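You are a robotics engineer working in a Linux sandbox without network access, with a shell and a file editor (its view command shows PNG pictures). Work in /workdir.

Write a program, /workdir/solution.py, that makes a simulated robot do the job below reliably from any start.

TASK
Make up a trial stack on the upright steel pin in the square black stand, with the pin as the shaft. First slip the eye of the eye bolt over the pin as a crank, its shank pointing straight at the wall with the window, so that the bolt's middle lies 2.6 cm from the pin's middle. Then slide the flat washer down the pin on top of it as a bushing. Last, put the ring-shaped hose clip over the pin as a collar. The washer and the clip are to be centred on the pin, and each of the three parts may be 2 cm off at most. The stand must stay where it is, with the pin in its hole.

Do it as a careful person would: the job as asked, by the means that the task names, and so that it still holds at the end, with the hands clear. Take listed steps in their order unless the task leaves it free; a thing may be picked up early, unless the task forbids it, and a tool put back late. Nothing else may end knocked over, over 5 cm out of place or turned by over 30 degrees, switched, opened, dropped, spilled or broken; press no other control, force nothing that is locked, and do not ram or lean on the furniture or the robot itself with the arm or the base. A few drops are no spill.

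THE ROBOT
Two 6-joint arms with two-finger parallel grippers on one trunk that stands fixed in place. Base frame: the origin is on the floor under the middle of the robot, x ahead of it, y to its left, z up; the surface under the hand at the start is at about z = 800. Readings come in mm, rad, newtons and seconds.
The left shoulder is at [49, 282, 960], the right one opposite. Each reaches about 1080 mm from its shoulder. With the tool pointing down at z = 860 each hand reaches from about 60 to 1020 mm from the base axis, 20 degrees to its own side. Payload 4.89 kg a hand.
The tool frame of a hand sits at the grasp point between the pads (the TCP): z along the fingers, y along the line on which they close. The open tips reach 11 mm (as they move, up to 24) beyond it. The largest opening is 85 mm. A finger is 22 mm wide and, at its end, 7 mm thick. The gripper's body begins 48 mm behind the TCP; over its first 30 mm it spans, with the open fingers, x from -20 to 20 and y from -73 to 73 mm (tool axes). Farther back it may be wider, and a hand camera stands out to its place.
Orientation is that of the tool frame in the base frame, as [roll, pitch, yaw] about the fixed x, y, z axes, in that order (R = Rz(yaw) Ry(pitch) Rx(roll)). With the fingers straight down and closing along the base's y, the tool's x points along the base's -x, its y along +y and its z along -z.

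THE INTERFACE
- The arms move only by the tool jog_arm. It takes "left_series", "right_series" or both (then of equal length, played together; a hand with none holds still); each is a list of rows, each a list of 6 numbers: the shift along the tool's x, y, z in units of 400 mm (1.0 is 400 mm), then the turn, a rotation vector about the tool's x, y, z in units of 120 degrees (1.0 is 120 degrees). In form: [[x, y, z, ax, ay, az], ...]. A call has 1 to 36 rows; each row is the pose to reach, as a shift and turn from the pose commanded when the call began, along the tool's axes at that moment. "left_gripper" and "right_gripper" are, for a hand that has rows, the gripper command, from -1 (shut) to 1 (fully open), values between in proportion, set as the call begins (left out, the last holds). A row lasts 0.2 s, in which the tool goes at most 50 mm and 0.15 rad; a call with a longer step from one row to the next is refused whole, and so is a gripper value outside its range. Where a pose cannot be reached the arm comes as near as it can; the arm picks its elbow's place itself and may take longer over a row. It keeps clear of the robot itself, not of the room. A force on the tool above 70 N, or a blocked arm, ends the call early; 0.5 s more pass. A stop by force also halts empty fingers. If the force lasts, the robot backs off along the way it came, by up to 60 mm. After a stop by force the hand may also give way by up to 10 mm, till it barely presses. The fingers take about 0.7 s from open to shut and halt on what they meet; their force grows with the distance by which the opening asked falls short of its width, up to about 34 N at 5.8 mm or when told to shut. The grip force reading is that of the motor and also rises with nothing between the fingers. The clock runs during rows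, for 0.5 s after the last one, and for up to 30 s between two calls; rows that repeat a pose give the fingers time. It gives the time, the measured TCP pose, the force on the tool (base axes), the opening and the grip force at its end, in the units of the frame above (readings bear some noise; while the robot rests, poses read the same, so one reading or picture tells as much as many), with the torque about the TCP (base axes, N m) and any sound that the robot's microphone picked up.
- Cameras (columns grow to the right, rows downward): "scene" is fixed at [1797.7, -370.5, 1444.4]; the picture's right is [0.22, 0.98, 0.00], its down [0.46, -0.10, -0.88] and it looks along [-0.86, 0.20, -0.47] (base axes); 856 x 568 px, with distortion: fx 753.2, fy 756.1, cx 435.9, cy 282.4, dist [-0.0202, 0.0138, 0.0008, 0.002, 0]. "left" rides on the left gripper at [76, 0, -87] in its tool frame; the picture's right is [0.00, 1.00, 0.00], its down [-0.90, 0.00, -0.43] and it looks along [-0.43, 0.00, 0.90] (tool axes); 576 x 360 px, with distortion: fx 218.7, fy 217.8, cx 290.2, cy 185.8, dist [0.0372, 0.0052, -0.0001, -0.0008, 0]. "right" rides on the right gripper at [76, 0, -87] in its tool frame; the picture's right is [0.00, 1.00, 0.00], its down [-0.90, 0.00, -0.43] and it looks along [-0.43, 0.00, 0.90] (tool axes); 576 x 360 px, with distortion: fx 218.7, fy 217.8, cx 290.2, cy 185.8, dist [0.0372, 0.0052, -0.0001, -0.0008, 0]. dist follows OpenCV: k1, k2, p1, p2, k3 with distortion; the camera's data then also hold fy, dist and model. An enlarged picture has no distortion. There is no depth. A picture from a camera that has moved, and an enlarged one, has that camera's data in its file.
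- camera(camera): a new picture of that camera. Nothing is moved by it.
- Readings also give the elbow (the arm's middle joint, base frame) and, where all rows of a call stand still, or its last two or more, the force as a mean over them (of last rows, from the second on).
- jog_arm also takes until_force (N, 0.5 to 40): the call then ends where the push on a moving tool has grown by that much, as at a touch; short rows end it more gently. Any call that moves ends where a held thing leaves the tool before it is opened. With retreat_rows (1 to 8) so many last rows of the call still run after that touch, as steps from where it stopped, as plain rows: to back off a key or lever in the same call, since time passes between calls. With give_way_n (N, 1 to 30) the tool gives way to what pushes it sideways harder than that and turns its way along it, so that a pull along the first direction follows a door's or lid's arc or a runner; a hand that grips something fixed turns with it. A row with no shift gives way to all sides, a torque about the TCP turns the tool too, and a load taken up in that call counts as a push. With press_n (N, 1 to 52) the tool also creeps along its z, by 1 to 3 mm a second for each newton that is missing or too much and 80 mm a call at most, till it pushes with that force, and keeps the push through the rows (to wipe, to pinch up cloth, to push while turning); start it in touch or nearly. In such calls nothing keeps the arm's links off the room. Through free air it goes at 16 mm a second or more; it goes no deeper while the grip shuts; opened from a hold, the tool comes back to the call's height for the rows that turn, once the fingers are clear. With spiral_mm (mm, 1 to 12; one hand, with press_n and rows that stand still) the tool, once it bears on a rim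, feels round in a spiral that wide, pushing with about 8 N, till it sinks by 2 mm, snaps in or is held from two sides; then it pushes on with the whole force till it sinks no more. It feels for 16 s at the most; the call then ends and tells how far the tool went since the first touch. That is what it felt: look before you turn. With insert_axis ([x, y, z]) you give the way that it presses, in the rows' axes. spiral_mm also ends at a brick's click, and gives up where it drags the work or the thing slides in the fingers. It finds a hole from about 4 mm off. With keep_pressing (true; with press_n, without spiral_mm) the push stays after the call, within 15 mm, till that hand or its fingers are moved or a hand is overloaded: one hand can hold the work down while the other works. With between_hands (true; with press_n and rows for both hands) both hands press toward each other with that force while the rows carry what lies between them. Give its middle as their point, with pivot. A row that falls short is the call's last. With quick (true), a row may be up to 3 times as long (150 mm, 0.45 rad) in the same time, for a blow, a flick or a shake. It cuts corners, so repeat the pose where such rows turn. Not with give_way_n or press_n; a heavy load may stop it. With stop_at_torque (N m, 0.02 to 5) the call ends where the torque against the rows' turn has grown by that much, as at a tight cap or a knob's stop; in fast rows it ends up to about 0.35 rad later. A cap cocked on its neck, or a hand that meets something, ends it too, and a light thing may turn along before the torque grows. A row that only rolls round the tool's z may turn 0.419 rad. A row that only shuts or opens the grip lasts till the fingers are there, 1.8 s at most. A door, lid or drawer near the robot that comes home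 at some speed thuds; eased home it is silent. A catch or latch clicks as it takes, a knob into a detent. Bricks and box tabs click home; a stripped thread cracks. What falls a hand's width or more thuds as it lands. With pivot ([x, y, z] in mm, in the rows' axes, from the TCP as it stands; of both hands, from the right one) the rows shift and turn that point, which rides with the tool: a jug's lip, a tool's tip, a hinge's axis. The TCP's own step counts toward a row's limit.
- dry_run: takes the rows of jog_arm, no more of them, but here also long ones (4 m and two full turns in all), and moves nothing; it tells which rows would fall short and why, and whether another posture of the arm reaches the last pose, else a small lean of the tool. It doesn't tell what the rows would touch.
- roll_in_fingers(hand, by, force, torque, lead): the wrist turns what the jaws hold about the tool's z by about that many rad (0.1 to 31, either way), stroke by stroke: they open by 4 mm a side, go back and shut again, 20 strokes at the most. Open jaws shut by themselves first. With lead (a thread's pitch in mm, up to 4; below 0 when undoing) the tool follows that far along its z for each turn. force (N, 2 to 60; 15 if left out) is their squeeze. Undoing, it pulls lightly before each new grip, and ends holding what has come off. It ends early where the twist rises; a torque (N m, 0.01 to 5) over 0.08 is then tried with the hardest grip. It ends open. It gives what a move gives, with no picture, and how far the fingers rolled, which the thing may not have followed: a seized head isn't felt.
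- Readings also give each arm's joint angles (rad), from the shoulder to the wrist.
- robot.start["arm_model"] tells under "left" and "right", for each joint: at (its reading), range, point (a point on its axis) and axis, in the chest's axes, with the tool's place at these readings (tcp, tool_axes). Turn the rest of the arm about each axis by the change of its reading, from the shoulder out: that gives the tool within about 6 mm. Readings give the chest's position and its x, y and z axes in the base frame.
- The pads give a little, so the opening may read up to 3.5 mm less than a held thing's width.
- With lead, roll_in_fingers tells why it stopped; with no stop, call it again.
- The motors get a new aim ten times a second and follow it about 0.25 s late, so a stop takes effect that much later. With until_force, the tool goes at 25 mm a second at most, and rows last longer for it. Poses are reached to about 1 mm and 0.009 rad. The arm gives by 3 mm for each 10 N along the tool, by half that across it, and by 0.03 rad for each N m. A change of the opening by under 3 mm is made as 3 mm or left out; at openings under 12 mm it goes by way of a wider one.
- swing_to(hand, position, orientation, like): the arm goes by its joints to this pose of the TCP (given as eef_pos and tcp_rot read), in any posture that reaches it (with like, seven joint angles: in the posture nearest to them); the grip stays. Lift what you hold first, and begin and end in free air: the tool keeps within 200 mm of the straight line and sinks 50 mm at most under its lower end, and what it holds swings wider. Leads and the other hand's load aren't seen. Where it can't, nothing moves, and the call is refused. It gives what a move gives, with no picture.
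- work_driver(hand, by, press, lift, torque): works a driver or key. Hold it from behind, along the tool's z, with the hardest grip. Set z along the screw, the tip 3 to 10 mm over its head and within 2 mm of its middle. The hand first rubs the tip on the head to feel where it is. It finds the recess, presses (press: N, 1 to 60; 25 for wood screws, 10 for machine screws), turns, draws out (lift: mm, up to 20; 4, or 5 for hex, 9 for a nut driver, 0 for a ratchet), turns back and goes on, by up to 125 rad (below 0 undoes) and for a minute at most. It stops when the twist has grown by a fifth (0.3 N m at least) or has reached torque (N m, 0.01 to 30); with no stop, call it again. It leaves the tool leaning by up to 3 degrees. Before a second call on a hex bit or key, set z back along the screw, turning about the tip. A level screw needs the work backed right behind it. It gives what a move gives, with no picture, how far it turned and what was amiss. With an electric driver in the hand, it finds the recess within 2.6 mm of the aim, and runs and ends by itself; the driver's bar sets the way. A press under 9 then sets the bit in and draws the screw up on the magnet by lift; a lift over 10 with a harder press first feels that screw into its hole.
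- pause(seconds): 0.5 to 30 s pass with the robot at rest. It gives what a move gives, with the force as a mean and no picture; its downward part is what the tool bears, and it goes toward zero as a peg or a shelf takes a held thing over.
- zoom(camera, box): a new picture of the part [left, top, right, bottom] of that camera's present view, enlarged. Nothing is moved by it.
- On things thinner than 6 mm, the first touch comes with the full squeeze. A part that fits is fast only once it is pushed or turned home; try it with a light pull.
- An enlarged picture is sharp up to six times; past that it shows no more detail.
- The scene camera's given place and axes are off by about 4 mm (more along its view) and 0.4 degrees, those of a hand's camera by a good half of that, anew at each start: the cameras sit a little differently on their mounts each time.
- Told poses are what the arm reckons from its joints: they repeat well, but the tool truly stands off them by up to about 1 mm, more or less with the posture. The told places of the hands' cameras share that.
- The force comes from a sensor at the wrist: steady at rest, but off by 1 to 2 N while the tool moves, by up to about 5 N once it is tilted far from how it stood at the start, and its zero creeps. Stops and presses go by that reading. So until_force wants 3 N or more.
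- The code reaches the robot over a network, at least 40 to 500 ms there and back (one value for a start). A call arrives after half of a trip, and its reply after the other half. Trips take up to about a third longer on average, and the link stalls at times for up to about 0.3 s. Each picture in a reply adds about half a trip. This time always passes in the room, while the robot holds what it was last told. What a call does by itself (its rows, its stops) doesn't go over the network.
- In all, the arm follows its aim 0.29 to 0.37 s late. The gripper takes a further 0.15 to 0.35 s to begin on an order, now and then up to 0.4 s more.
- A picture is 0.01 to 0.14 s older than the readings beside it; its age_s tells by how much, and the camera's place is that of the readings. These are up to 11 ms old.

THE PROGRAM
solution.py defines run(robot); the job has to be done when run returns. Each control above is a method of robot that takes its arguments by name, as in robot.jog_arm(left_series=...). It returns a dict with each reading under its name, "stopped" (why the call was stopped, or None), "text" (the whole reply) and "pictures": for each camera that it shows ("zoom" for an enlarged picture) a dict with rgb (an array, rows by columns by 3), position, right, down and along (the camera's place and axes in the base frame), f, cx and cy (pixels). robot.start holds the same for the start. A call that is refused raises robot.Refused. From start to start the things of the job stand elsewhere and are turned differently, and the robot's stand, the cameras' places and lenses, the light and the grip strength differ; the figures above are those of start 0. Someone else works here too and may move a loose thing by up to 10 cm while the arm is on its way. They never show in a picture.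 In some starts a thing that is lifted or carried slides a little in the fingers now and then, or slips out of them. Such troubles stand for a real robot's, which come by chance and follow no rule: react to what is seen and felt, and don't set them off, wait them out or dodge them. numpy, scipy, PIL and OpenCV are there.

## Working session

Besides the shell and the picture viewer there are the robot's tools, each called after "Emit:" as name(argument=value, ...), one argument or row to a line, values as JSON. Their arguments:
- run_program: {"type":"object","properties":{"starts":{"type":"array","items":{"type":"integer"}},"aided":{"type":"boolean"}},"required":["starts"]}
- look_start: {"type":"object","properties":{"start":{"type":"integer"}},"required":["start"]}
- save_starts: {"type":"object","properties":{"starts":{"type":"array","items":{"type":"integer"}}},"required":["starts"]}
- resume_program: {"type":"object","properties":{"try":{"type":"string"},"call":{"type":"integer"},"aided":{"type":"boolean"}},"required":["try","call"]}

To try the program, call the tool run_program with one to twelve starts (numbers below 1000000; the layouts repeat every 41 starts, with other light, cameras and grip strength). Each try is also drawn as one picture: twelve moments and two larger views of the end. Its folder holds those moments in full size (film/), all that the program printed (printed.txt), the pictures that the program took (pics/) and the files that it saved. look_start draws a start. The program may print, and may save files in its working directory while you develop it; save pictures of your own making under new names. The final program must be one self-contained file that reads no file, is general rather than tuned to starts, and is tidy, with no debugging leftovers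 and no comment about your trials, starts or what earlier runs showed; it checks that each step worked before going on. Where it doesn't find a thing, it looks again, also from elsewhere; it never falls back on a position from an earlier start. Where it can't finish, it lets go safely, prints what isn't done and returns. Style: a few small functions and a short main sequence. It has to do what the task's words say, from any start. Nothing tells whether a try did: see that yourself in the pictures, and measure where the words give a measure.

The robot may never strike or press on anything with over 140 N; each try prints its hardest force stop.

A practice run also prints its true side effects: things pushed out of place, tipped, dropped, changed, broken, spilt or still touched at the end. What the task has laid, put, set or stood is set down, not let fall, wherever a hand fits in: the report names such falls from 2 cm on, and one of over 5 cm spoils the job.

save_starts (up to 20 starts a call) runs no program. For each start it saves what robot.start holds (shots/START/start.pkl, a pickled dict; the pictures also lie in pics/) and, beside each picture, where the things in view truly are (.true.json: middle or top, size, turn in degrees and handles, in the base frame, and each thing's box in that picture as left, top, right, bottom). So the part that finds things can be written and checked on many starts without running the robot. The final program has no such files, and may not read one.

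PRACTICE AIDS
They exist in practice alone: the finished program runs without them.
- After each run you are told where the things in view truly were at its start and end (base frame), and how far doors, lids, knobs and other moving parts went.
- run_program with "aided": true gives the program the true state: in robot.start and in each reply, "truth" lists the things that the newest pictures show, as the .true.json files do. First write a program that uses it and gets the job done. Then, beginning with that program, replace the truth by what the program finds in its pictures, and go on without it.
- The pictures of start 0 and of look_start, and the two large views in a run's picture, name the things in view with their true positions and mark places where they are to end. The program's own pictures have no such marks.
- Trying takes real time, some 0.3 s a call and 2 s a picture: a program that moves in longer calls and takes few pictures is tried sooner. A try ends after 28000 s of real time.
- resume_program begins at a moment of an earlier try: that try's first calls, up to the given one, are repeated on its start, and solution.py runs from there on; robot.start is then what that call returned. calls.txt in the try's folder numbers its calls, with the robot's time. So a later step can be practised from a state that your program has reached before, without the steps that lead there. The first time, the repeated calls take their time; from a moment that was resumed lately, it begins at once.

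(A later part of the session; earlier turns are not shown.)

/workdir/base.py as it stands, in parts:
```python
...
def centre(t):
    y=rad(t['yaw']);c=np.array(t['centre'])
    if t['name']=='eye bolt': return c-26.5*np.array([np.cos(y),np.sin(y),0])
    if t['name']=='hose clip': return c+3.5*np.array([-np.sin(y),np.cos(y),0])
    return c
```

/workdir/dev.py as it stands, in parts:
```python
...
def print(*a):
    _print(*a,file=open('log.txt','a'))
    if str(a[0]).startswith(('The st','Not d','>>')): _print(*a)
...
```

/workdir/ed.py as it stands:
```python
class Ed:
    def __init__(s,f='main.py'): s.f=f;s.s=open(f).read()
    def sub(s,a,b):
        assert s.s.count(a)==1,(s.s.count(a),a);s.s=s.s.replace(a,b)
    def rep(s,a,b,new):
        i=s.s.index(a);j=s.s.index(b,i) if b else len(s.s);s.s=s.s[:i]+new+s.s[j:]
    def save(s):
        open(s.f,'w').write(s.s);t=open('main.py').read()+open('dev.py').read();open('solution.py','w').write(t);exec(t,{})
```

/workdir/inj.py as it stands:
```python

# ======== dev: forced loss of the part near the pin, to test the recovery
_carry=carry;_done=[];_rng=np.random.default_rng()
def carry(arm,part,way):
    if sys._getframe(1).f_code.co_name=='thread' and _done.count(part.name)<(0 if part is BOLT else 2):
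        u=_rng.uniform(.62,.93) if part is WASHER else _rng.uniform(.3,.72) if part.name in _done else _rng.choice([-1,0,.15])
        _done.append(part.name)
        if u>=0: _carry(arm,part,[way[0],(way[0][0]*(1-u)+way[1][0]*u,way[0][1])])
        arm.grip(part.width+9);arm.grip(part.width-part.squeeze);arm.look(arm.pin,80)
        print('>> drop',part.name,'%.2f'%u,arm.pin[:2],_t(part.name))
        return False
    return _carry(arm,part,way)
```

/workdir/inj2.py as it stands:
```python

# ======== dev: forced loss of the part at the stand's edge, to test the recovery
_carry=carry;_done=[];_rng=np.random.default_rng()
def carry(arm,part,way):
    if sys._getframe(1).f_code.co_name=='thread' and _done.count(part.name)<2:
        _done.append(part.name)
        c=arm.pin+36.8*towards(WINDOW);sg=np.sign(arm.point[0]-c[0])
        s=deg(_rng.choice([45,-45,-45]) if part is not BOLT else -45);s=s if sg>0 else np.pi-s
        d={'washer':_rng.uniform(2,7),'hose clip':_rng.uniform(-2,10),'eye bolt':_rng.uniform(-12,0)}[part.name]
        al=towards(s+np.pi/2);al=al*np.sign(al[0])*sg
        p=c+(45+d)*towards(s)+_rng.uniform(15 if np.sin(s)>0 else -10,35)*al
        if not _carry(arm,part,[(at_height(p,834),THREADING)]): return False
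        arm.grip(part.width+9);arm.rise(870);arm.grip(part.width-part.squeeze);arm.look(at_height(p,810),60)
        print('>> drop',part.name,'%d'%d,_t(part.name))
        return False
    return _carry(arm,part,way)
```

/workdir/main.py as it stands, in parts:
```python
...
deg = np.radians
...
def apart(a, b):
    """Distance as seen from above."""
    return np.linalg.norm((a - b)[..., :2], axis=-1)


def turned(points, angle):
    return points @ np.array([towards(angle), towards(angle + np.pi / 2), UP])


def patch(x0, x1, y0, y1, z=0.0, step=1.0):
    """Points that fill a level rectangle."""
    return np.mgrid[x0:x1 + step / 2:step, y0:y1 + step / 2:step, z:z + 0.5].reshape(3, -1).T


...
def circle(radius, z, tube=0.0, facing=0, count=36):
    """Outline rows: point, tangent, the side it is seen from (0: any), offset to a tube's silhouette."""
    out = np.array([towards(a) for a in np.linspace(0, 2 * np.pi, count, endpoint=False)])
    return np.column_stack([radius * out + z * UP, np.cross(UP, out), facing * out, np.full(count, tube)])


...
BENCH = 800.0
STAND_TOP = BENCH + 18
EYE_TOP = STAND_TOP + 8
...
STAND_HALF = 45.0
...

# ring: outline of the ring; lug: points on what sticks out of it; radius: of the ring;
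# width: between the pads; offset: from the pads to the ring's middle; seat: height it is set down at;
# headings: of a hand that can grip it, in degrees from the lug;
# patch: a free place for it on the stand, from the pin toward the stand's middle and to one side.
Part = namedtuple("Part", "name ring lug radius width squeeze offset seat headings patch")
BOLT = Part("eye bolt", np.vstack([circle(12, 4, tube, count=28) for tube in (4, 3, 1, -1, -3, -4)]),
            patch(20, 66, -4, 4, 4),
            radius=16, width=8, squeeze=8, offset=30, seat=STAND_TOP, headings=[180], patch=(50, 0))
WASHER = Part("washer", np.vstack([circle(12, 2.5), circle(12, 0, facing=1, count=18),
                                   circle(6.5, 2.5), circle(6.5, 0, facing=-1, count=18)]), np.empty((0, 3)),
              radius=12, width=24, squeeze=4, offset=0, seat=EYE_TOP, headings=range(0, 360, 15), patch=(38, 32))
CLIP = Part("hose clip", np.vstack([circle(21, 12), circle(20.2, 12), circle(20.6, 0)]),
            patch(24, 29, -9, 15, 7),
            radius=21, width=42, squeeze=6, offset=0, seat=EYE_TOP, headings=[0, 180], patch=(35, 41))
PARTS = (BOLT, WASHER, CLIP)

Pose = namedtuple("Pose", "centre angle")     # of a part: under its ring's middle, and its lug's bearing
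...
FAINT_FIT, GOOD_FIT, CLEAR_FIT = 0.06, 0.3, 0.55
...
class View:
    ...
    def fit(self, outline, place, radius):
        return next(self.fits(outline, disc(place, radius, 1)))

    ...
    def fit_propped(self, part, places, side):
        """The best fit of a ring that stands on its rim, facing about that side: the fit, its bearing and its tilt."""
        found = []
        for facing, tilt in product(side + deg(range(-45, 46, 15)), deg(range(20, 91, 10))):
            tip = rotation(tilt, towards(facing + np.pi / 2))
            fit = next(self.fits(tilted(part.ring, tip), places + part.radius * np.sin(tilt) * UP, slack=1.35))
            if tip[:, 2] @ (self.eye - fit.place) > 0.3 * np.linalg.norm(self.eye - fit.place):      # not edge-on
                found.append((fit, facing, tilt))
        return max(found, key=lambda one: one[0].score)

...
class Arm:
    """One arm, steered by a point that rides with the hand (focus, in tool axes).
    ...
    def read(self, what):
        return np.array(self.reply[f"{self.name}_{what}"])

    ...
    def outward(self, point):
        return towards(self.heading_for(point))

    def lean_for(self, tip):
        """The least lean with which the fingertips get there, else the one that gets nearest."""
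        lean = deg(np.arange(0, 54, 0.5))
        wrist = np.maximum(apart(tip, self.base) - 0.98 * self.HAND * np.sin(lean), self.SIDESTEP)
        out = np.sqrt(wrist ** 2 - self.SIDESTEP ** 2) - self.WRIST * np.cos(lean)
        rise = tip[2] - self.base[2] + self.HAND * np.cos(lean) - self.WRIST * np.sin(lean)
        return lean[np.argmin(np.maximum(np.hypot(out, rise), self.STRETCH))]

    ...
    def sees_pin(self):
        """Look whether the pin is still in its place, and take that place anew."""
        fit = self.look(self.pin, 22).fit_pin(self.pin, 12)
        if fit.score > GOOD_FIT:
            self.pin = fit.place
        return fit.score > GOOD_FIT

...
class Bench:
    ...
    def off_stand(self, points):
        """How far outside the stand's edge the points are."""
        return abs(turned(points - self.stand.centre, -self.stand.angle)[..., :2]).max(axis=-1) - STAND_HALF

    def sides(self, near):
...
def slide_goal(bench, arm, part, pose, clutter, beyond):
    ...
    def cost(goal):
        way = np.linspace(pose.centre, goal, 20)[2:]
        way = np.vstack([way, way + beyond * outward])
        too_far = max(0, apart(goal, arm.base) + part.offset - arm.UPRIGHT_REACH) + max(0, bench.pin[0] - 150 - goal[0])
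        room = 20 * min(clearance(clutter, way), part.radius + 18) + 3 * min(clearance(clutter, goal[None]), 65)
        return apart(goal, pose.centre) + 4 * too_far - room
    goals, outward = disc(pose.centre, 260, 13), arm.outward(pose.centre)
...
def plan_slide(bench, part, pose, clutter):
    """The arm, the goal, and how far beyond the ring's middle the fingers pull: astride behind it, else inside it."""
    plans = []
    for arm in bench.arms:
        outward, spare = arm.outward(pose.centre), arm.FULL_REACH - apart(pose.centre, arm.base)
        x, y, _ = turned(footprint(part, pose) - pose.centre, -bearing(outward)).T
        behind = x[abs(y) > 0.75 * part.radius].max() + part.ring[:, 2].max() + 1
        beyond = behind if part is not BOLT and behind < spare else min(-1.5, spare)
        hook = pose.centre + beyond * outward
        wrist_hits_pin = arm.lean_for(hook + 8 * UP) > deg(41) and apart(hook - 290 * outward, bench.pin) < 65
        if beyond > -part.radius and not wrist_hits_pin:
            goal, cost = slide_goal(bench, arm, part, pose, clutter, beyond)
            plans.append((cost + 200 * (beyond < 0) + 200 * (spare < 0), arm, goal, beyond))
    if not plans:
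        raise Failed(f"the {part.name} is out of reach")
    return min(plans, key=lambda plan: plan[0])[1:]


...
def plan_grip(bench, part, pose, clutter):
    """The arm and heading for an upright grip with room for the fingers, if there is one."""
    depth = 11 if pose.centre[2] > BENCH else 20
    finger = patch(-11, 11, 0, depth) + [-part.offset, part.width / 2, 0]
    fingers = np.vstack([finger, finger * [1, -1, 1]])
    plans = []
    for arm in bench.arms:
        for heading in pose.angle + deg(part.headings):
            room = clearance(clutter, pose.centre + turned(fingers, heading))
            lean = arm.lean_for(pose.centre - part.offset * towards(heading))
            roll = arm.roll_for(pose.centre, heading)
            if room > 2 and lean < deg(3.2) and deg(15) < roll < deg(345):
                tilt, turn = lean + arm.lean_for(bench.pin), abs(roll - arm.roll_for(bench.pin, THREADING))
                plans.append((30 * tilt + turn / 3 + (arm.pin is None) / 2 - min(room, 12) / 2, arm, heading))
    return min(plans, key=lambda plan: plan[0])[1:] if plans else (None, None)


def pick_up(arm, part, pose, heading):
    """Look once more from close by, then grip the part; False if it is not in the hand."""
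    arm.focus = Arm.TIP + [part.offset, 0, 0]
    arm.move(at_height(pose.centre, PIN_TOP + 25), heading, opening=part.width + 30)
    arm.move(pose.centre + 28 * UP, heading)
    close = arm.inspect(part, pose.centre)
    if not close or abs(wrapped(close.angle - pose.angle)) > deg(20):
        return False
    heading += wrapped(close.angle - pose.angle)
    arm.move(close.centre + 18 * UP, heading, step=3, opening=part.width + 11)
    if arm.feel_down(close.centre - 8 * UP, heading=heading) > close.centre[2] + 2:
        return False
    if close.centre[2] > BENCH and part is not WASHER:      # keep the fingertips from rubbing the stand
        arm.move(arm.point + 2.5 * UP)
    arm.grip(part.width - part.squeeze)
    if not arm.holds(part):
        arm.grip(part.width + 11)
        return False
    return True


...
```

```bash
cd /workdir && f(){ echo == $1; sed -E 's/ +/ /g; s/\[ /[/g; s/stopped in //; s/the held thing left the tool.*/LOST/' runs/020_start$1/log.txt | grep -vE "is_seated|calibrate|thread False" | cut -c1-135 | sed -n "$2"; }; f 88 '9,18p'; f 89 '22,44p'; f 98 '30,36p'; python3 - <<'E'
from main import *
import pickle,glob
class R: start=pickle.load(open(sorted(glob.glob('shots/*/start.pkl'))[0],'rb'))
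for n in('right','left'):
    a=Arm(R,n);print(a.base)
    for p in([895,-13,818],[906,-14,818],[889,54,818],[904,41,818],[904,-59,818],[863,76,854],[863,26,854],[863,-24,854]): p=np.array(p,float);print(n,p,int(apart(p,a.base)),np.degrees(a.lean_for(p)).round(1),end='; ')
E
```

```text
== 88
 76 find washer [878.6 10.2 818. ] 0 0.53 T[876, 10, 825] y-38 t27
 90 nudge_clear left[895.3 -12.2 827. ] w0.0 g18.7T[863, 26, 829] y-135 t0 0.25 T[878, 5, 823] y-36 t20
 95 find washer [879.9 5.7 818. ] 0 0.52 T[878, 5, 823] y-36 t20
102 nudge_clear left[896.2 -12.2 828.2] w0.0 g20.5T[863, 26, 829] y-135 t0 0.33 T[879, 4, 823] y-36 t17
107 find washer [881. 4.1 818. ] 0 0.68 T[879, 4, 823] y-36 t17
114 nudge_clear left[895.5 -12. 821.5] w0.0 g19.2T[865, 25, 829] y-135 t0 0.60 T[892, -10, 819] y-39 t0
119 find washer [893.8 -9. 818. ] 0 0.92 T[892, -10, 819] y-39 t0
126 nudge_clear right[897. -12.6 820.8] w0.0 g19.9T[865, 25, 829] y-135 t0 0.86 T[895, -12, 819] y-38 t0
130 find washer [897.3 -12.3 818. ] 0 0.93 T[895, -12, 819] y-38 t0
136 nudge_clear right[897.5 -12.7 820.8] w0.0 g20.2T[865, 25, 829] y-135 t0 0.87 T[896, -13, 819] y-38 t0
== 89
 !STOP 169 row 5 (left hand): LOST
180 find washer [832. 29.1 818. ] 0 0.80 0.79 0.97 T[832, 29, 819] y78 t180
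187 pick_up True left [832.9 27.6 818.2] w24.1 g17.6 0.91 T[832, 27, 819] y78 t180
192 aim True pin[865.5 70.7 854. ] focus[0.1 0.7 24. ] w24.1 0.67 0.75@0 T[833, 30, 835] y152 t179
196 thread True [865.4 71.1 826.2] w24.1 g18.0 T[865, 70, 827] y153 t180
206 find hose clip [984.3 113.2 800. ] 79 0.80 T[985, 117, 806] y168 t0
206 plan_slide left [919.3 139.2] 23 T[985, 117, 806] y168 t0
215 slide_clear left[939.7 127.5 799.4] w48.4 g0.1 0.81 T[929, 138, 806] y165 t0
219 find hose clip [928.1 134.5 800. ] 75 0.80 T[929, 138, 806] y165 t0
226 pick_up True left [929. 135.1 798.9] w42.0 g22.4 0.60 T[930, 138, 806] y165 t0
238 find hose clip [934.8 118.4 800. ] 81 0.74 0.68 0.75 T[935, 122, 806] y171 t0
245 pick_up True left [935.7 117.9 800.2] w42.3 g23.5 0.62 T[936, 122, 806] y171 t1
250 aim True pin[865.9 70.8 854. ] focus[2.5 -0.6 23.8] w42.3 0.78 0.39@6 T[906, 39, 840] y179 t1
>> drop hose clip 0.15 [865.9 70.8] T[905, 34, 824] y167 t0
266 find hose clip [903.8 29.7 818. ] 77 0.74 0.66 0.87 T[905, 34, 824] y167 t0
273 nudge_clear left[910.5 42. 821.6] w0.0 g27.0T[865, 70, 829] y-137 t0 0.61 T[910, 40, 824] y177 t4
278 find hose clip [909.5 35.7 818. ] 88 0.88 T[910, 40, 824] y177 t2
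285 nudge_clear left[899.1 30.3 822.3] w0.0 g30.4T[865, 70, 829] y-137 t0 0.56 T[906, 36, 824] y173 t0
290 find hose clip [905.6 32.2 818. ] 82 0.90 T[906, 36, 824] y173 t0
297 nudge_clear left[908.9 43.5 821.3] w0.0 g30.6T[865, 70, 829] y-137 t0 0.58 T[908, 41, 824] y178 t3
302 find hose clip [908.7 37.4 818. ] 89 0.90 T[908, 42, 824] y179 t2
309 nudge_clear left[901.8 27.8 821.6] w0.0 g30.3T[865, 70, 829] y-137 t0 0.52 T[905, 36, 824] y175 t0
314 find hose clip [905.2 32. 818. ] 84 0.86 T[905, 36, 824] y175 t0
== 98
212 pick_up True left [939.3 172.2 798.4] w42.1 g28.2 0.59 T[936, 167, 806] y-34 t0
217 aim True pin[864.7 25.5 854. ] focus[-2.3 -0.3 24.2] w42.1 0.75 0.34@-6 T[905, -15, 843] y3 t9
>> drop hose clip -1.00 [864.7 25.5] T[907, -14, 824] y7 t0
231 find hose clip [905.9 -9. 818. ] 278 0.68 0.67 0.82 T[907, -14, 824] y7 t0
238 nudge_clear right[895.6 -11.5 822.5] w0.0 g26.2T[865, 25, 829] y-137 t0 0.59 T[901, -14, 824] y17 t0
242 find hose clip [899.2 -7.8 818. ] 289 0.87 T[901, -14, 824] y17 t0
248 nudge_clear right[912.1 -8.8 821.6] w0.0 g29.2T[865, 25, 829] y-137 t0 0.56 T[905, -14, 824] y11 t0
[  60.  -420.   960.1]
right [895. -13. 818.] 928 4.5; right [906. -14. 818.] 938 6.5; right [889.  54. 818.] 954 10.0; right [904.  41. 818.] 961 11.5; right [904. -59. 818.] 917 2.0; right [863.  76. 854.] 943 8.5; right [863.  26. 854.] 918 3.5; right [863. -24. 854.] 895 0.0; [ 60.  420.  960.1]
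left [895. -13. 818.] 940 7.0; left [906. -14. 818.] 950 9.0; left [889.  54. 818.] 906 0.0; left [904.  41. 818.] 925 3.5; left [904. -59. 818.] 970 13.5; left [863.  76. 854.] 873 0.0; left [863.  26. 854.] 894 0.0; left [863. -24. 854.] 917 3.0; 
```

```bash
cd /workdir && cat > e_.py <<'E'
from ed import Ed
e=Ed()
e.rep('# ring: outline','PARTS = ','''# ring: outline of the ring; lug: points on what sticks out of it; radius: of the ring;
# height: up to which the pads get a hold; width: between the pads; offset: from the pads to the ring's middle;
# seat: height it is set down at; headings: of a hand that can grip it, in degrees from the lug;
# patch: a free place for it on the stand, from the pin toward the stand's middle and to one side.
Part = namedtuple("Part", "name ring lug radius height width squeeze offset seat headings patch")
BOLT = Part("eye bolt", np.vstack([circle(12, 4, tube, count=28) for tube in (4, 3, 1, -1, -3, -4)]),
            lug=patch(20, 66, -4, 4, 4), radius=16, height=4, width=8, squeeze=8, offset=30,
            seat=STAND_TOP, headings=[180], patch=(50, 0))
WASHER = Part("washer", np.vstack([circle(12, 2.5), circle(12, 0, facing=1, count=18),
                                   circle(6.5, 2.5), circle(6.5, 0, facing=-1, count=18)]),
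              lug=np.empty((0, 3)), radius=12, height=2.5, width=24, squeeze=4, offset=0,
              seat=EYE_TOP, headings=range(0, 360, 15), patch=(38, 32))
CLIP = Part("hose clip", np.vstack([circle(21, 12), circle(20.2, 12), circle(20.6, 0)]),
            lug=patch(24, 29, -9, 15, 7), radius=21, height=12, width=42, squeeze=6, offset=0,
            seat=EYE_TOP, headings=[0, 180], patch=(35, 41))
''')
e.sub('part.ring[:, 2].max() + 1','part.height + 1')
e.sub('depth = 11 if pose.centre[2] > BENCH else 20','depth, most_lean = (11, deg(9)) if pose.centre[2] > BENCH else (20, deg(3.2))')
e.sub('''            if room > 2 and lean < deg(3.2) and deg(15) < roll < deg(345):
''','''            gap = lean * abs(turned(arm.outward(pose.centre), -heading)) @ [11, part.width, 0]      # under a pad
            if room > 2 and lean < most_lean and gap < 0.6 * part.height and deg(15) < roll < deg(345):
''')
e.sub('> close.centre[2] + 2:','> close.centre[2] + 1.5 + part.height / 4:')
e.save()
s=open('inj.py').read().replace("u=_rng.uniform(.62,.93) if part is WASHER else _rng.uniform(.3,.72) if part.name in _done else _rng.choice([-1,0,.15])","u=_rng.uniform(.3,.72) if part.name in _done else _rng.choice([-1,0,.15])");open('inj.py','w').write(s)
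E
python3 e_.py; cat main.py dev.py inj.py > solution.py
```

```text
(no output)
```

Emit:
run_program(
  starts=[82,88,89,98],
  aided=true,
)

```text
start 82: the program ran to its end; ended at 468 s after 284 calls; force stops 0; side effects: none; picture: runs/021_start82/film.png
truly, at the start (base frame, mm): eye bolt middle [1055.0, -153.0, 804.0], turned -90.0 degrees; white bench top [945.0, -250.0, 800.0], turned -90.0 degrees; washer middle [702.0, -206.0, 801.0], turned 73.0 degrees; hose clip middle [1007.0, 34.0, 806.0], turned -89.0 degrees; dowel pin middle [863.0, -24.0, 829.0], turned -135.0 degrees; pin stand middle [863.0, -61.0, 809.0], turned -135.0 degrees
truly, at the end (base frame, mm): eye bolt middle [863.0, -54.0, 822.0], turned -90.0 degrees; white bench top [945.0, -250.0, 800.0], turned -90.0 degrees; washer middle [862.0, -28.0, 827.0], turned -108.0 degrees; hose clip middle [863.0, -30.0, 829.0], turned 1.0 degrees
>> drop washer 0.15 [863.9 -24.3] T[836, -56, 819] y87 t0
>> drop washer 0.55 [864.5 -25.6] T[846, -44, 823] y-9 t21
>> drop hose clip -1.00 [863.  -26.8] T[905, -62, 824] y174 t0
>> drop hose clip 0.59 [863.2 -27.2] T[937, 36, 806] y-29 t0
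The stack is made up.

start 88: the program ran to its end; ended at 697 s after 325 calls; force stops 0; side effects: washer was let fall 4 cm into its place; picture: runs/021_start88/film.png
truly, at the start (base frame, mm): eye bolt middle [917.0, -201.0, 804.0], turned -90.0 degrees; white bench top [945.0, -200.0, 800.0], turned -90.0 degrees; washer middle [954.0, -250.0, 801.0], turned -50.0 degrees; hose clip middle [993.0, 166.0, 806.0], turned -19.0 degrees; dowel pin middle [863.0, 26.0, 829.0], turned -135.0 degrees
truly, at the end (base frame, mm): eye bolt middle [861.0, 2.0, 822.0], turned -95.0 degrees; white bench top [945.0, -200.0, 800.0], turned -90.0 degrees; washer middle [894.0, -14.0, 819.0], turned -68.0 degrees; hose clip middle [993.0, 166.0, 806.0], turned -19.0 degrees
truly, parts that move: bench scale tare button slides from 0 (shut) to 2 (open) mm: -0 at the start, -0 to -0 on the way, -0 at the end
>> drop washer 0.15 [864.4  25.5] T[890, -8, 819] y-38 t0
>> drop washer 0.48 [862.4  24.6] T[883, 2, 819] y-71 t0
Not done: washer, hose clip (the washer could not be put on the pin).

start 89: the program ran to its end; ended at 1449 s after 647 calls; force stops 0; side effects: pin stand was pushed out of place; hose clip was let fall 4 cm into its place; picture: runs/021_start89/film.png
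truly, at the start (base frame, mm): eye bolt middle [1015.0, -116.0, 804.0], turned -90.0 degrees; white bench top [945.0, -150.0, 800.0], turned -90.0 degrees; washer middle [696.0, 58.0, 801.0], turned -83.0 degrees; hose clip middle [985.0, 117.0, 806.0], turned 168.0 degrees; dowel pin middle [863.0, 76.0, 829.0], turned -135.0 degrees; pin stand middle [863.0, 39.0, 809.0], turned -135.0 degrees
truly, at the end (base frame, mm): eye bolt middle [846.0, 37.0, 822.0], turned -122.0 degrees; white bench top [945.0, -150.0, 800.0], turned -90.0 degrees; washer middle [857.0, 58.0, 827.0], turned 82.0 degrees; hose clip middle [879.0, 14.0, 824.0], turned -178.0 degrees
truly, parts that move: bench scale tare button slides from 0 (shut) to 2 (open) mm: -0 at the start, -0 to -0 on the way, -0 at the end
>> drop washer 0.15 [863.  76.] T[836, 42, 819] y-78 t0
>> drop washer 0.56 [864.5  71.2] T[848, 55, 824] y-5 t22
>> drop hose clip 0.00 [868.1  78.4] T[920, 44, 816] y156 t43
>> drop hose clip 0.31 [857.8  59.5] T[877, 18, 824] y172 t0
Not done: hose clip (the hose clip could not be put on the pin).

start 98: the program ran to its end; ended at 685 s after 371 calls; force stops 0; side effects: none; picture: runs/021_start98/film.png
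truly, at the start (base frame, mm): eye bolt middle [974.0, -202.0, 804.0], turned -90.0 degrees; white bench top [945.0, -200.0, 800.0], turned -90.0 degrees; washer middle [764.0, -199.0, 801.0], turned 179.0 degrees; hose clip middle [981.0, 159.0, 806.0], turned -42.0 degrees
truly, at the end (base frame, mm): eye bolt middle [864.0, -6.0, 822.0], turned -89.0 degrees; white bench top [945.0, -200.0, 800.0], turned -90.0 degrees; washer middle [863.0, 21.0, 827.0], turned -13.0 degrees; hose clip middle [863.0, 16.0, 829.0], turned 1.0 degrees
truly, parts that move: bench scale tare button slides from 0 (shut) to 2 (open) mm: -0 at the start, -0 to -0 on the way, -0 at the end
>> drop washer 0.00 [862.3  27. ] T[832, -13, 819] y-163 t0
>> drop washer 0.44 [862.6  25.7] T[845, 4, 819] y-86 t0
>> drop hose clip -1.00 [863.7  21.6] T[906, -17, 824] y6 t0
>> drop hose clip 0.35 [863.2  22.9] T[898, 6, 824] y-5 t0
The stack is made up.
```

```bash
cd /workdir && f(){ echo == $1; sed -E 's/ +/ /g; s/\[ /[/g; s/stopped in //; s/the held thing left the tool.*/LOST/' runs/021_start$1/log.txt | grep -vE "is_seated|calibrate|thread False" | cut -c1-135 | sed -n "/$2/,\$p" | head -n $3; }; f 88 'drop washer 0.48' 12; f 89 'drop hose clip 0.00' 26
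```

```text
== 88
>> drop washer 0.48 [862.4 24.6] T[883, 2, 819] y-71 t0
122 find washer [885.2 2.1 818. ] 0 0.78 0.76 0.92 T[883, 2, 819] y-71 t0
129 nudge_clear left[894.7 -12.7 821.5] w0.0 g20.6T[863, 24, 829] y-135 t0 0.80 T[893, -11, 819] y-71 t0
134 find washer [894.5 -10. 818. ] 0 0.92 T[893, -11, 819] y-71 t0
142 pick_up False right [893.9 -10.8 820.8] w35.1 g0.0 0.76 T[893, -12, 819] y-73 t0
147 find washer [895.3 -12.3 818. ] 0 0.94 T[893, -12, 819] y-73 t0
155 pick_up False right [894.8 -13.1 820.5] w35.1 g0.0 0.79 T[893, -12, 819] y-74 t0
160 find washer [895.1 -11.5 818. ] 0 0.93 T[893, -12, 819] y-74 t0
166 nudge_clear right[895.7 -11.9 820.8] w0.0 g18.1T[864, 24, 829] y-136 t0 0.85 T[894, -12, 819] y-73 t0
170 find washer [896.3 -11.9 818. ] 0 0.93 T[894, -12, 819] y-73 t0
178 pick_up False right [895.9 -12.8 820.6] w35.1 g0.0 0.78 T[894, -12, 819] y-73 t0
183 find washer [896.4 -11.9 818. ] 0 0.93 T[894, -12, 819] y-73 t0
== 89
>> drop hose clip 0.00 [868.1 78.4] T[920, 44, 816] y156 t43
303 find hose clip none 0.75 0.65 0.07 T[920, 44, 816] y156 t43
307 fit_propped [917.5 44. 813.5] 0.39 f0 t40 T[920, 44, 816] y156 t43
311 lay_flat Trueleft[948.4 43.9 820.2] w0.0 g30.9T[867, 78, 829] y-140 t0 T[948, 41, 806] y-173 t0
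316 find hose clip [948.8 37.9 800. ] 98 0.84 T[948, 41, 806] y-173 t0
319 fit_propped [951. 48.1 810.5] 0.42 f59 t29 T[948, 41, 806] y-173 t0
323 lay_flat Trueleft[966.7 73.8 819.4] w0.0 g31.2T[867, 78, 829] y-140 t0 T[948, 41, 806] y-173 t0
328 find hose clip [949. 38.2 800. ] 98 0.77 T[948, 41, 806] y-173 t0
331 fit_propped [952.3 46.4 810.5] 0.41 f74 t29 T[948, 41, 806] y-173 t0
335 lay_flat Trueleft[960.8 75.6 819.7] w0.0 g30.2T[867, 78, 829] y-140 t0 T[948, 41, 806] y-173 t0
340 find hose clip [949. 38.1 800. ] 99 0.77 T[948, 41, 806] y-173 t0
343 fit_propped [953.1 47.4 813.5] 0.42 f90 t40 T[948, 41, 806] y-173 t0
347 lay_flat Trueleft[953.7 79.5 819.8] w0.0 g30.6T[867, 78, 829] y-140 t0 T[948, 41, 806] y-173 t0
347 plan_slide right [897. -91.9] 34 T[948, 41, 806] y-173 t0
359 slide_clear right[927.1 -74.2 797.3] w48.7 g0.2 0.76 T[904, -7, 806] y139 t0
366 find hose clip [899.6 -10.1 800. ] 48 0.62 0.76 T[904, -7, 806] y139 t0
369 fit_propped [904.5 -13.1 813.5] 0.50 f315 t40 T[904, -7, 806] y139 t0
373 lay_flat Trueleft[927.6 -36.3 820.2] w0.0 g30.4T[862, 73, 829] y-151 t0 T[904, -7, 806] y139 t0
377 find hose clip [901.5 -9.5 800. ] 43 0.80 T[904, -7, 806] y139 t0
379 fit_propped [904.4 -12.9 813.5] 0.51 f315 t40 T[904, -7, 806] y139 t0
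383 lay_flat Trueleft[926.8 -36. 819.3] w0.0 g27.7T[862, 72, 829] y-151 t0 T[904, -7, 806] y139 t0
387 find hose clip [901.5 -9.5 800. ] 43 0.77 T[904, -7, 806] y139 t0
389 fit_propped [900.9 -16.5 813.5] 0.50 f345 t40 T[904, -7, 806] y139 t0
393 lay_flat Trueleft[932.1 -24.2 820.2] w0.0 g30.2T[862, 72, 829] y-151 t0 T[904, -7, 806] y139 t0
397 find hose clip [900.9 -9.8 800. ] 42 0.81 T[904, -7, 806] y139 t0
399 fit_propped [903.4 -17.5 807.2] 0.54 f360 t20 T[904, -7, 806] y139 t0
```

```bash
cd /workdir && cat > e_.py <<'E'
from ed import Ed
e=Ed()
e.sub('+ 1.5 + part.height / 4:','+ 2.5 + part.height / 4:')
e.sub('''        return abs(turned(points - self.stand.centre, -self.stand.angle)[..., :2]).max(axis=-1) - STAND_HALF
''','''        beyond = abs(turned(points - self.stand.centre, -self.stand.angle)[..., :2]) - STAND_HALF
        return apart(beyond.clip(min=0), 0) + np.minimum(beyond.max(axis=-1), 0)
''')
e.sub('deg(range(20, 91, 10))','deg([0, *range(20, 91, 10)])')
e.sub('of a ring that stands on its rim, facing about that side: the fit, its bearing and its tilt','of a ring that may be tipped up to face about that side: the fit, its bearing and its tilt')
e.sub('''        if fit.score > GOOD_FIT:
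            behind''','''        if fit.score > GOOD_FIT and tilt > 0:
            behind''')
e.sub('''        way = np.vstack([way, way + beyond * outward])
''','''        brushes_stand = bench.off_stand(way).min() < min(part.radius + 10, bench.off_stand(pose.centre))
        way = np.vstack([way, way + beyond * outward])
''')
e.sub('+ 4 * too_far - room','+ 4 * too_far - room + 1000 * brushes_stand')
e.save()
s=open('inj2.py').read().replace("_done.count(part.name)<2","_done.count(part.name)<(3 if part is CLIP else 0)").replace("_rng.uniform(-2,10)","_rng.uniform(-2,25)").replace("[45,-45,-45]","[45,45,-45]");open('inj2.py','w').write(s)
E
python3 e_.py; awk 'length>120' main.py; cat main.py dev.py inj2.py > solution.py
```

```text
(no output)
```

Emit:
run_program(
  starts=[82,88,89,98,87],
  aided=true,
)

```text
start 82: the program ran to its end; ended at 765 s after 459 calls; force stops 0; side effects: none; picture: runs/022_start82/film.png
truly, at the start (base frame, mm): eye bolt middle [1055.0, -153.0, 804.0], turned -90.0 degrees; white bench top [945.0, -250.0, 800.0], turned -90.0 degrees; washer middle [702.0, -206.0, 801.0], turned 73.0 degrees; hose clip middle [1007.0, 34.0, 806.0], turned -89.0 degrees; dowel pin middle [863.0, -24.0, 829.0], turned -135.0 degrees; pin stand middle [863.0, -61.0, 809.0], turned -135.0 degrees
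truly, at the end (base frame, mm): eye bolt middle [850.0, -37.0, 822.0], turned -76.0 degrees; white bench top [945.0, -250.0, 800.0], turned -90.0 degrees; washer middle [844.0, -13.0, 827.0], turned 88.0 degrees; hose clip middle [789.0, -84.0, 815.0], turned -135.0 degrees
>> drop hose clip 4 T[921, -51, 816] y169 t40
>> drop hose clip 0 T[815, -87, 818] y175 t34
>> drop hose clip 20 T[789, -84, 815] y-135 t35
Not done: hose clip (the hose clip could not be put on the pin).

start 88: the program ran to its end; ended at 499 s after 253 calls; force stops 0; side effects: none; picture: runs/022_start88/film.png
truly, at the start (base frame, mm): eye bolt middle [917.0, -201.0, 804.0], turned -90.0 degrees; white bench top [945.0, -200.0, 800.0], turned -90.0 degrees; washer middle [954.0, -250.0, 801.0], turned -50.0 degrees; hose clip middle [993.0, 166.0, 806.0], turned -19.0 degrees; dowel pin middle [863.0, 26.0, 829.0], turned -135.0 degrees
truly, at the end (base frame, mm): eye bolt middle [862.0, -2.0, 822.0], turned -90.0 degrees; white bench top [945.0, -200.0, 800.0], turned -90.0 degrees; washer middle [863.0, 25.0, 827.0], turned -36.0 degrees; hose clip middle [863.0, 23.0, 829.0], turned -1.0 degrees
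truly, parts that move: bench scale tare button slides from 0 (shut) to 2 (open) mm: -0 at the start, -0 to -0 on the way, -0 at the end
>> drop hose clip -1 T[928, 19, 814] y0 t22
>> drop hose clip 15 T[928, 14, 806] y22 t0
>> drop hose clip 24 T[795, 35, 806] y-52 t0
The stack is made up.

start 89: the program ran to its end; ended at 770 s after 433 calls; force stops 0; side effects: none; picture: runs/022_start89/film.png
truly, at the start (base frame, mm): eye bolt middle [1015.0, -116.0, 804.0], turned -90.0 degrees; white bench top [945.0, -150.0, 800.0], turned -90.0 degrees; washer middle [696.0, 58.0, 801.0], turned -83.0 degrees; hose clip middle [985.0, 117.0, 806.0], turned 168.0 degrees; dowel pin middle [863.0, 76.0, 829.0], turned -135.0 degrees; pin stand middle [863.0, 39.0, 809.0], turned -135.0 degrees
truly, at the end (base frame, mm): eye bolt middle [864.0, 51.0, 822.0], turned -91.0 degrees; white bench top [945.0, -150.0, 800.0], turned -90.0 degrees; washer middle [863.0, 75.0, 827.0], turned -73.0 degrees; hose clip middle [782.0, 53.0, 806.0], turned 166.0 degrees
truly, parts that move: bench scale tare button slides from 0 (shut) to 2 (open) mm: -0 at the start, -0 to -0 on the way, -0 at the end
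>> drop hose clip 5 T[906, 7, 819] y-167 t37
>> drop hose clip 15 T[799, 49, 815] y-172 t34
Not done: hose clip (the hose clip could not be put on the pin).

start 98: the program ran to its end; ended at 600 s after 360 calls; force stops 0; side effects: none; picture: runs/022_start98/film.png
truly, at the start (base frame, mm): eye bolt middle [974.0, -202.0, 804.0], turned -90.0 degrees; white bench top [945.0, -200.0, 800.0], turned -90.0 degrees; washer middle [764.0, -199.0, 801.0], turned 179.0 degrees; hose clip middle [981.0, 159.0, 806.0], turned -42.0 degrees
truly, at the end (base frame, mm): eye bolt middle [858.0, 8.0, 822.0], turned -73.0 degrees; white bench top [945.0, -200.0, 800.0], turned -90.0 degrees; washer middle [849.0, 34.0, 827.0], turned -149.0 degrees; hose clip middle [846.0, 28.0, 828.0], turned -4.0 degrees
truly, parts that move: bench scale tare button slides from 0 (shut) to 2 (open) mm: -0 at the start, -0 to -0 on the way, -0 at the end
>> drop hose clip 19 T[935, 29, 806] y23 t0
>> drop hose clip 18 T[924, 29, 806] y30 t0
>> drop hose clip 0 T[921, 21, 806] y22 t0
The stack is made up.

start 87: the program ran to its end; ended at 740 s after 425 calls; force stops 0; side effects: none; picture: runs/022_start87/film.png
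truly, at the start (base frame, mm): eye bolt middle [1037.0, -82.0, 804.0], turned -90.0 degrees; white bench top [895.0, -200.0, 800.0], turned -90.0 degrees; washer middle [640.0, -52.0, 801.0], turned -51.0 degrees; hose clip middle [981.0, 46.0, 806.0], turned -55.0 degrees; pin stand middle [813.0, -11.0, 809.0], turned -135.0 degrees; dowel pin middle [813.0, 26.0, 829.0], turned -135.0 degrees
truly, at the end (base frame, mm): eye bolt middle [785.0, 27.0, 822.0], turned -60.0 degrees; white bench top [895.0, -200.0, 800.0], turned -90.0 degrees; washer middle [771.0, 49.0, 827.0], turned -79.0 degrees; hose clip middle [852.0, -7.0, 806.0], turned 2.0 degrees
>> drop hose clip 11 T[876, 19, 806] y16 t0
>> drop hose clip 23 T[874, -48, 806] y17 t0
>> drop hose clip 6 T[866, -7, 816] y40 t44
Not done: hose clip (the hose clip could not be put on the pin).
```

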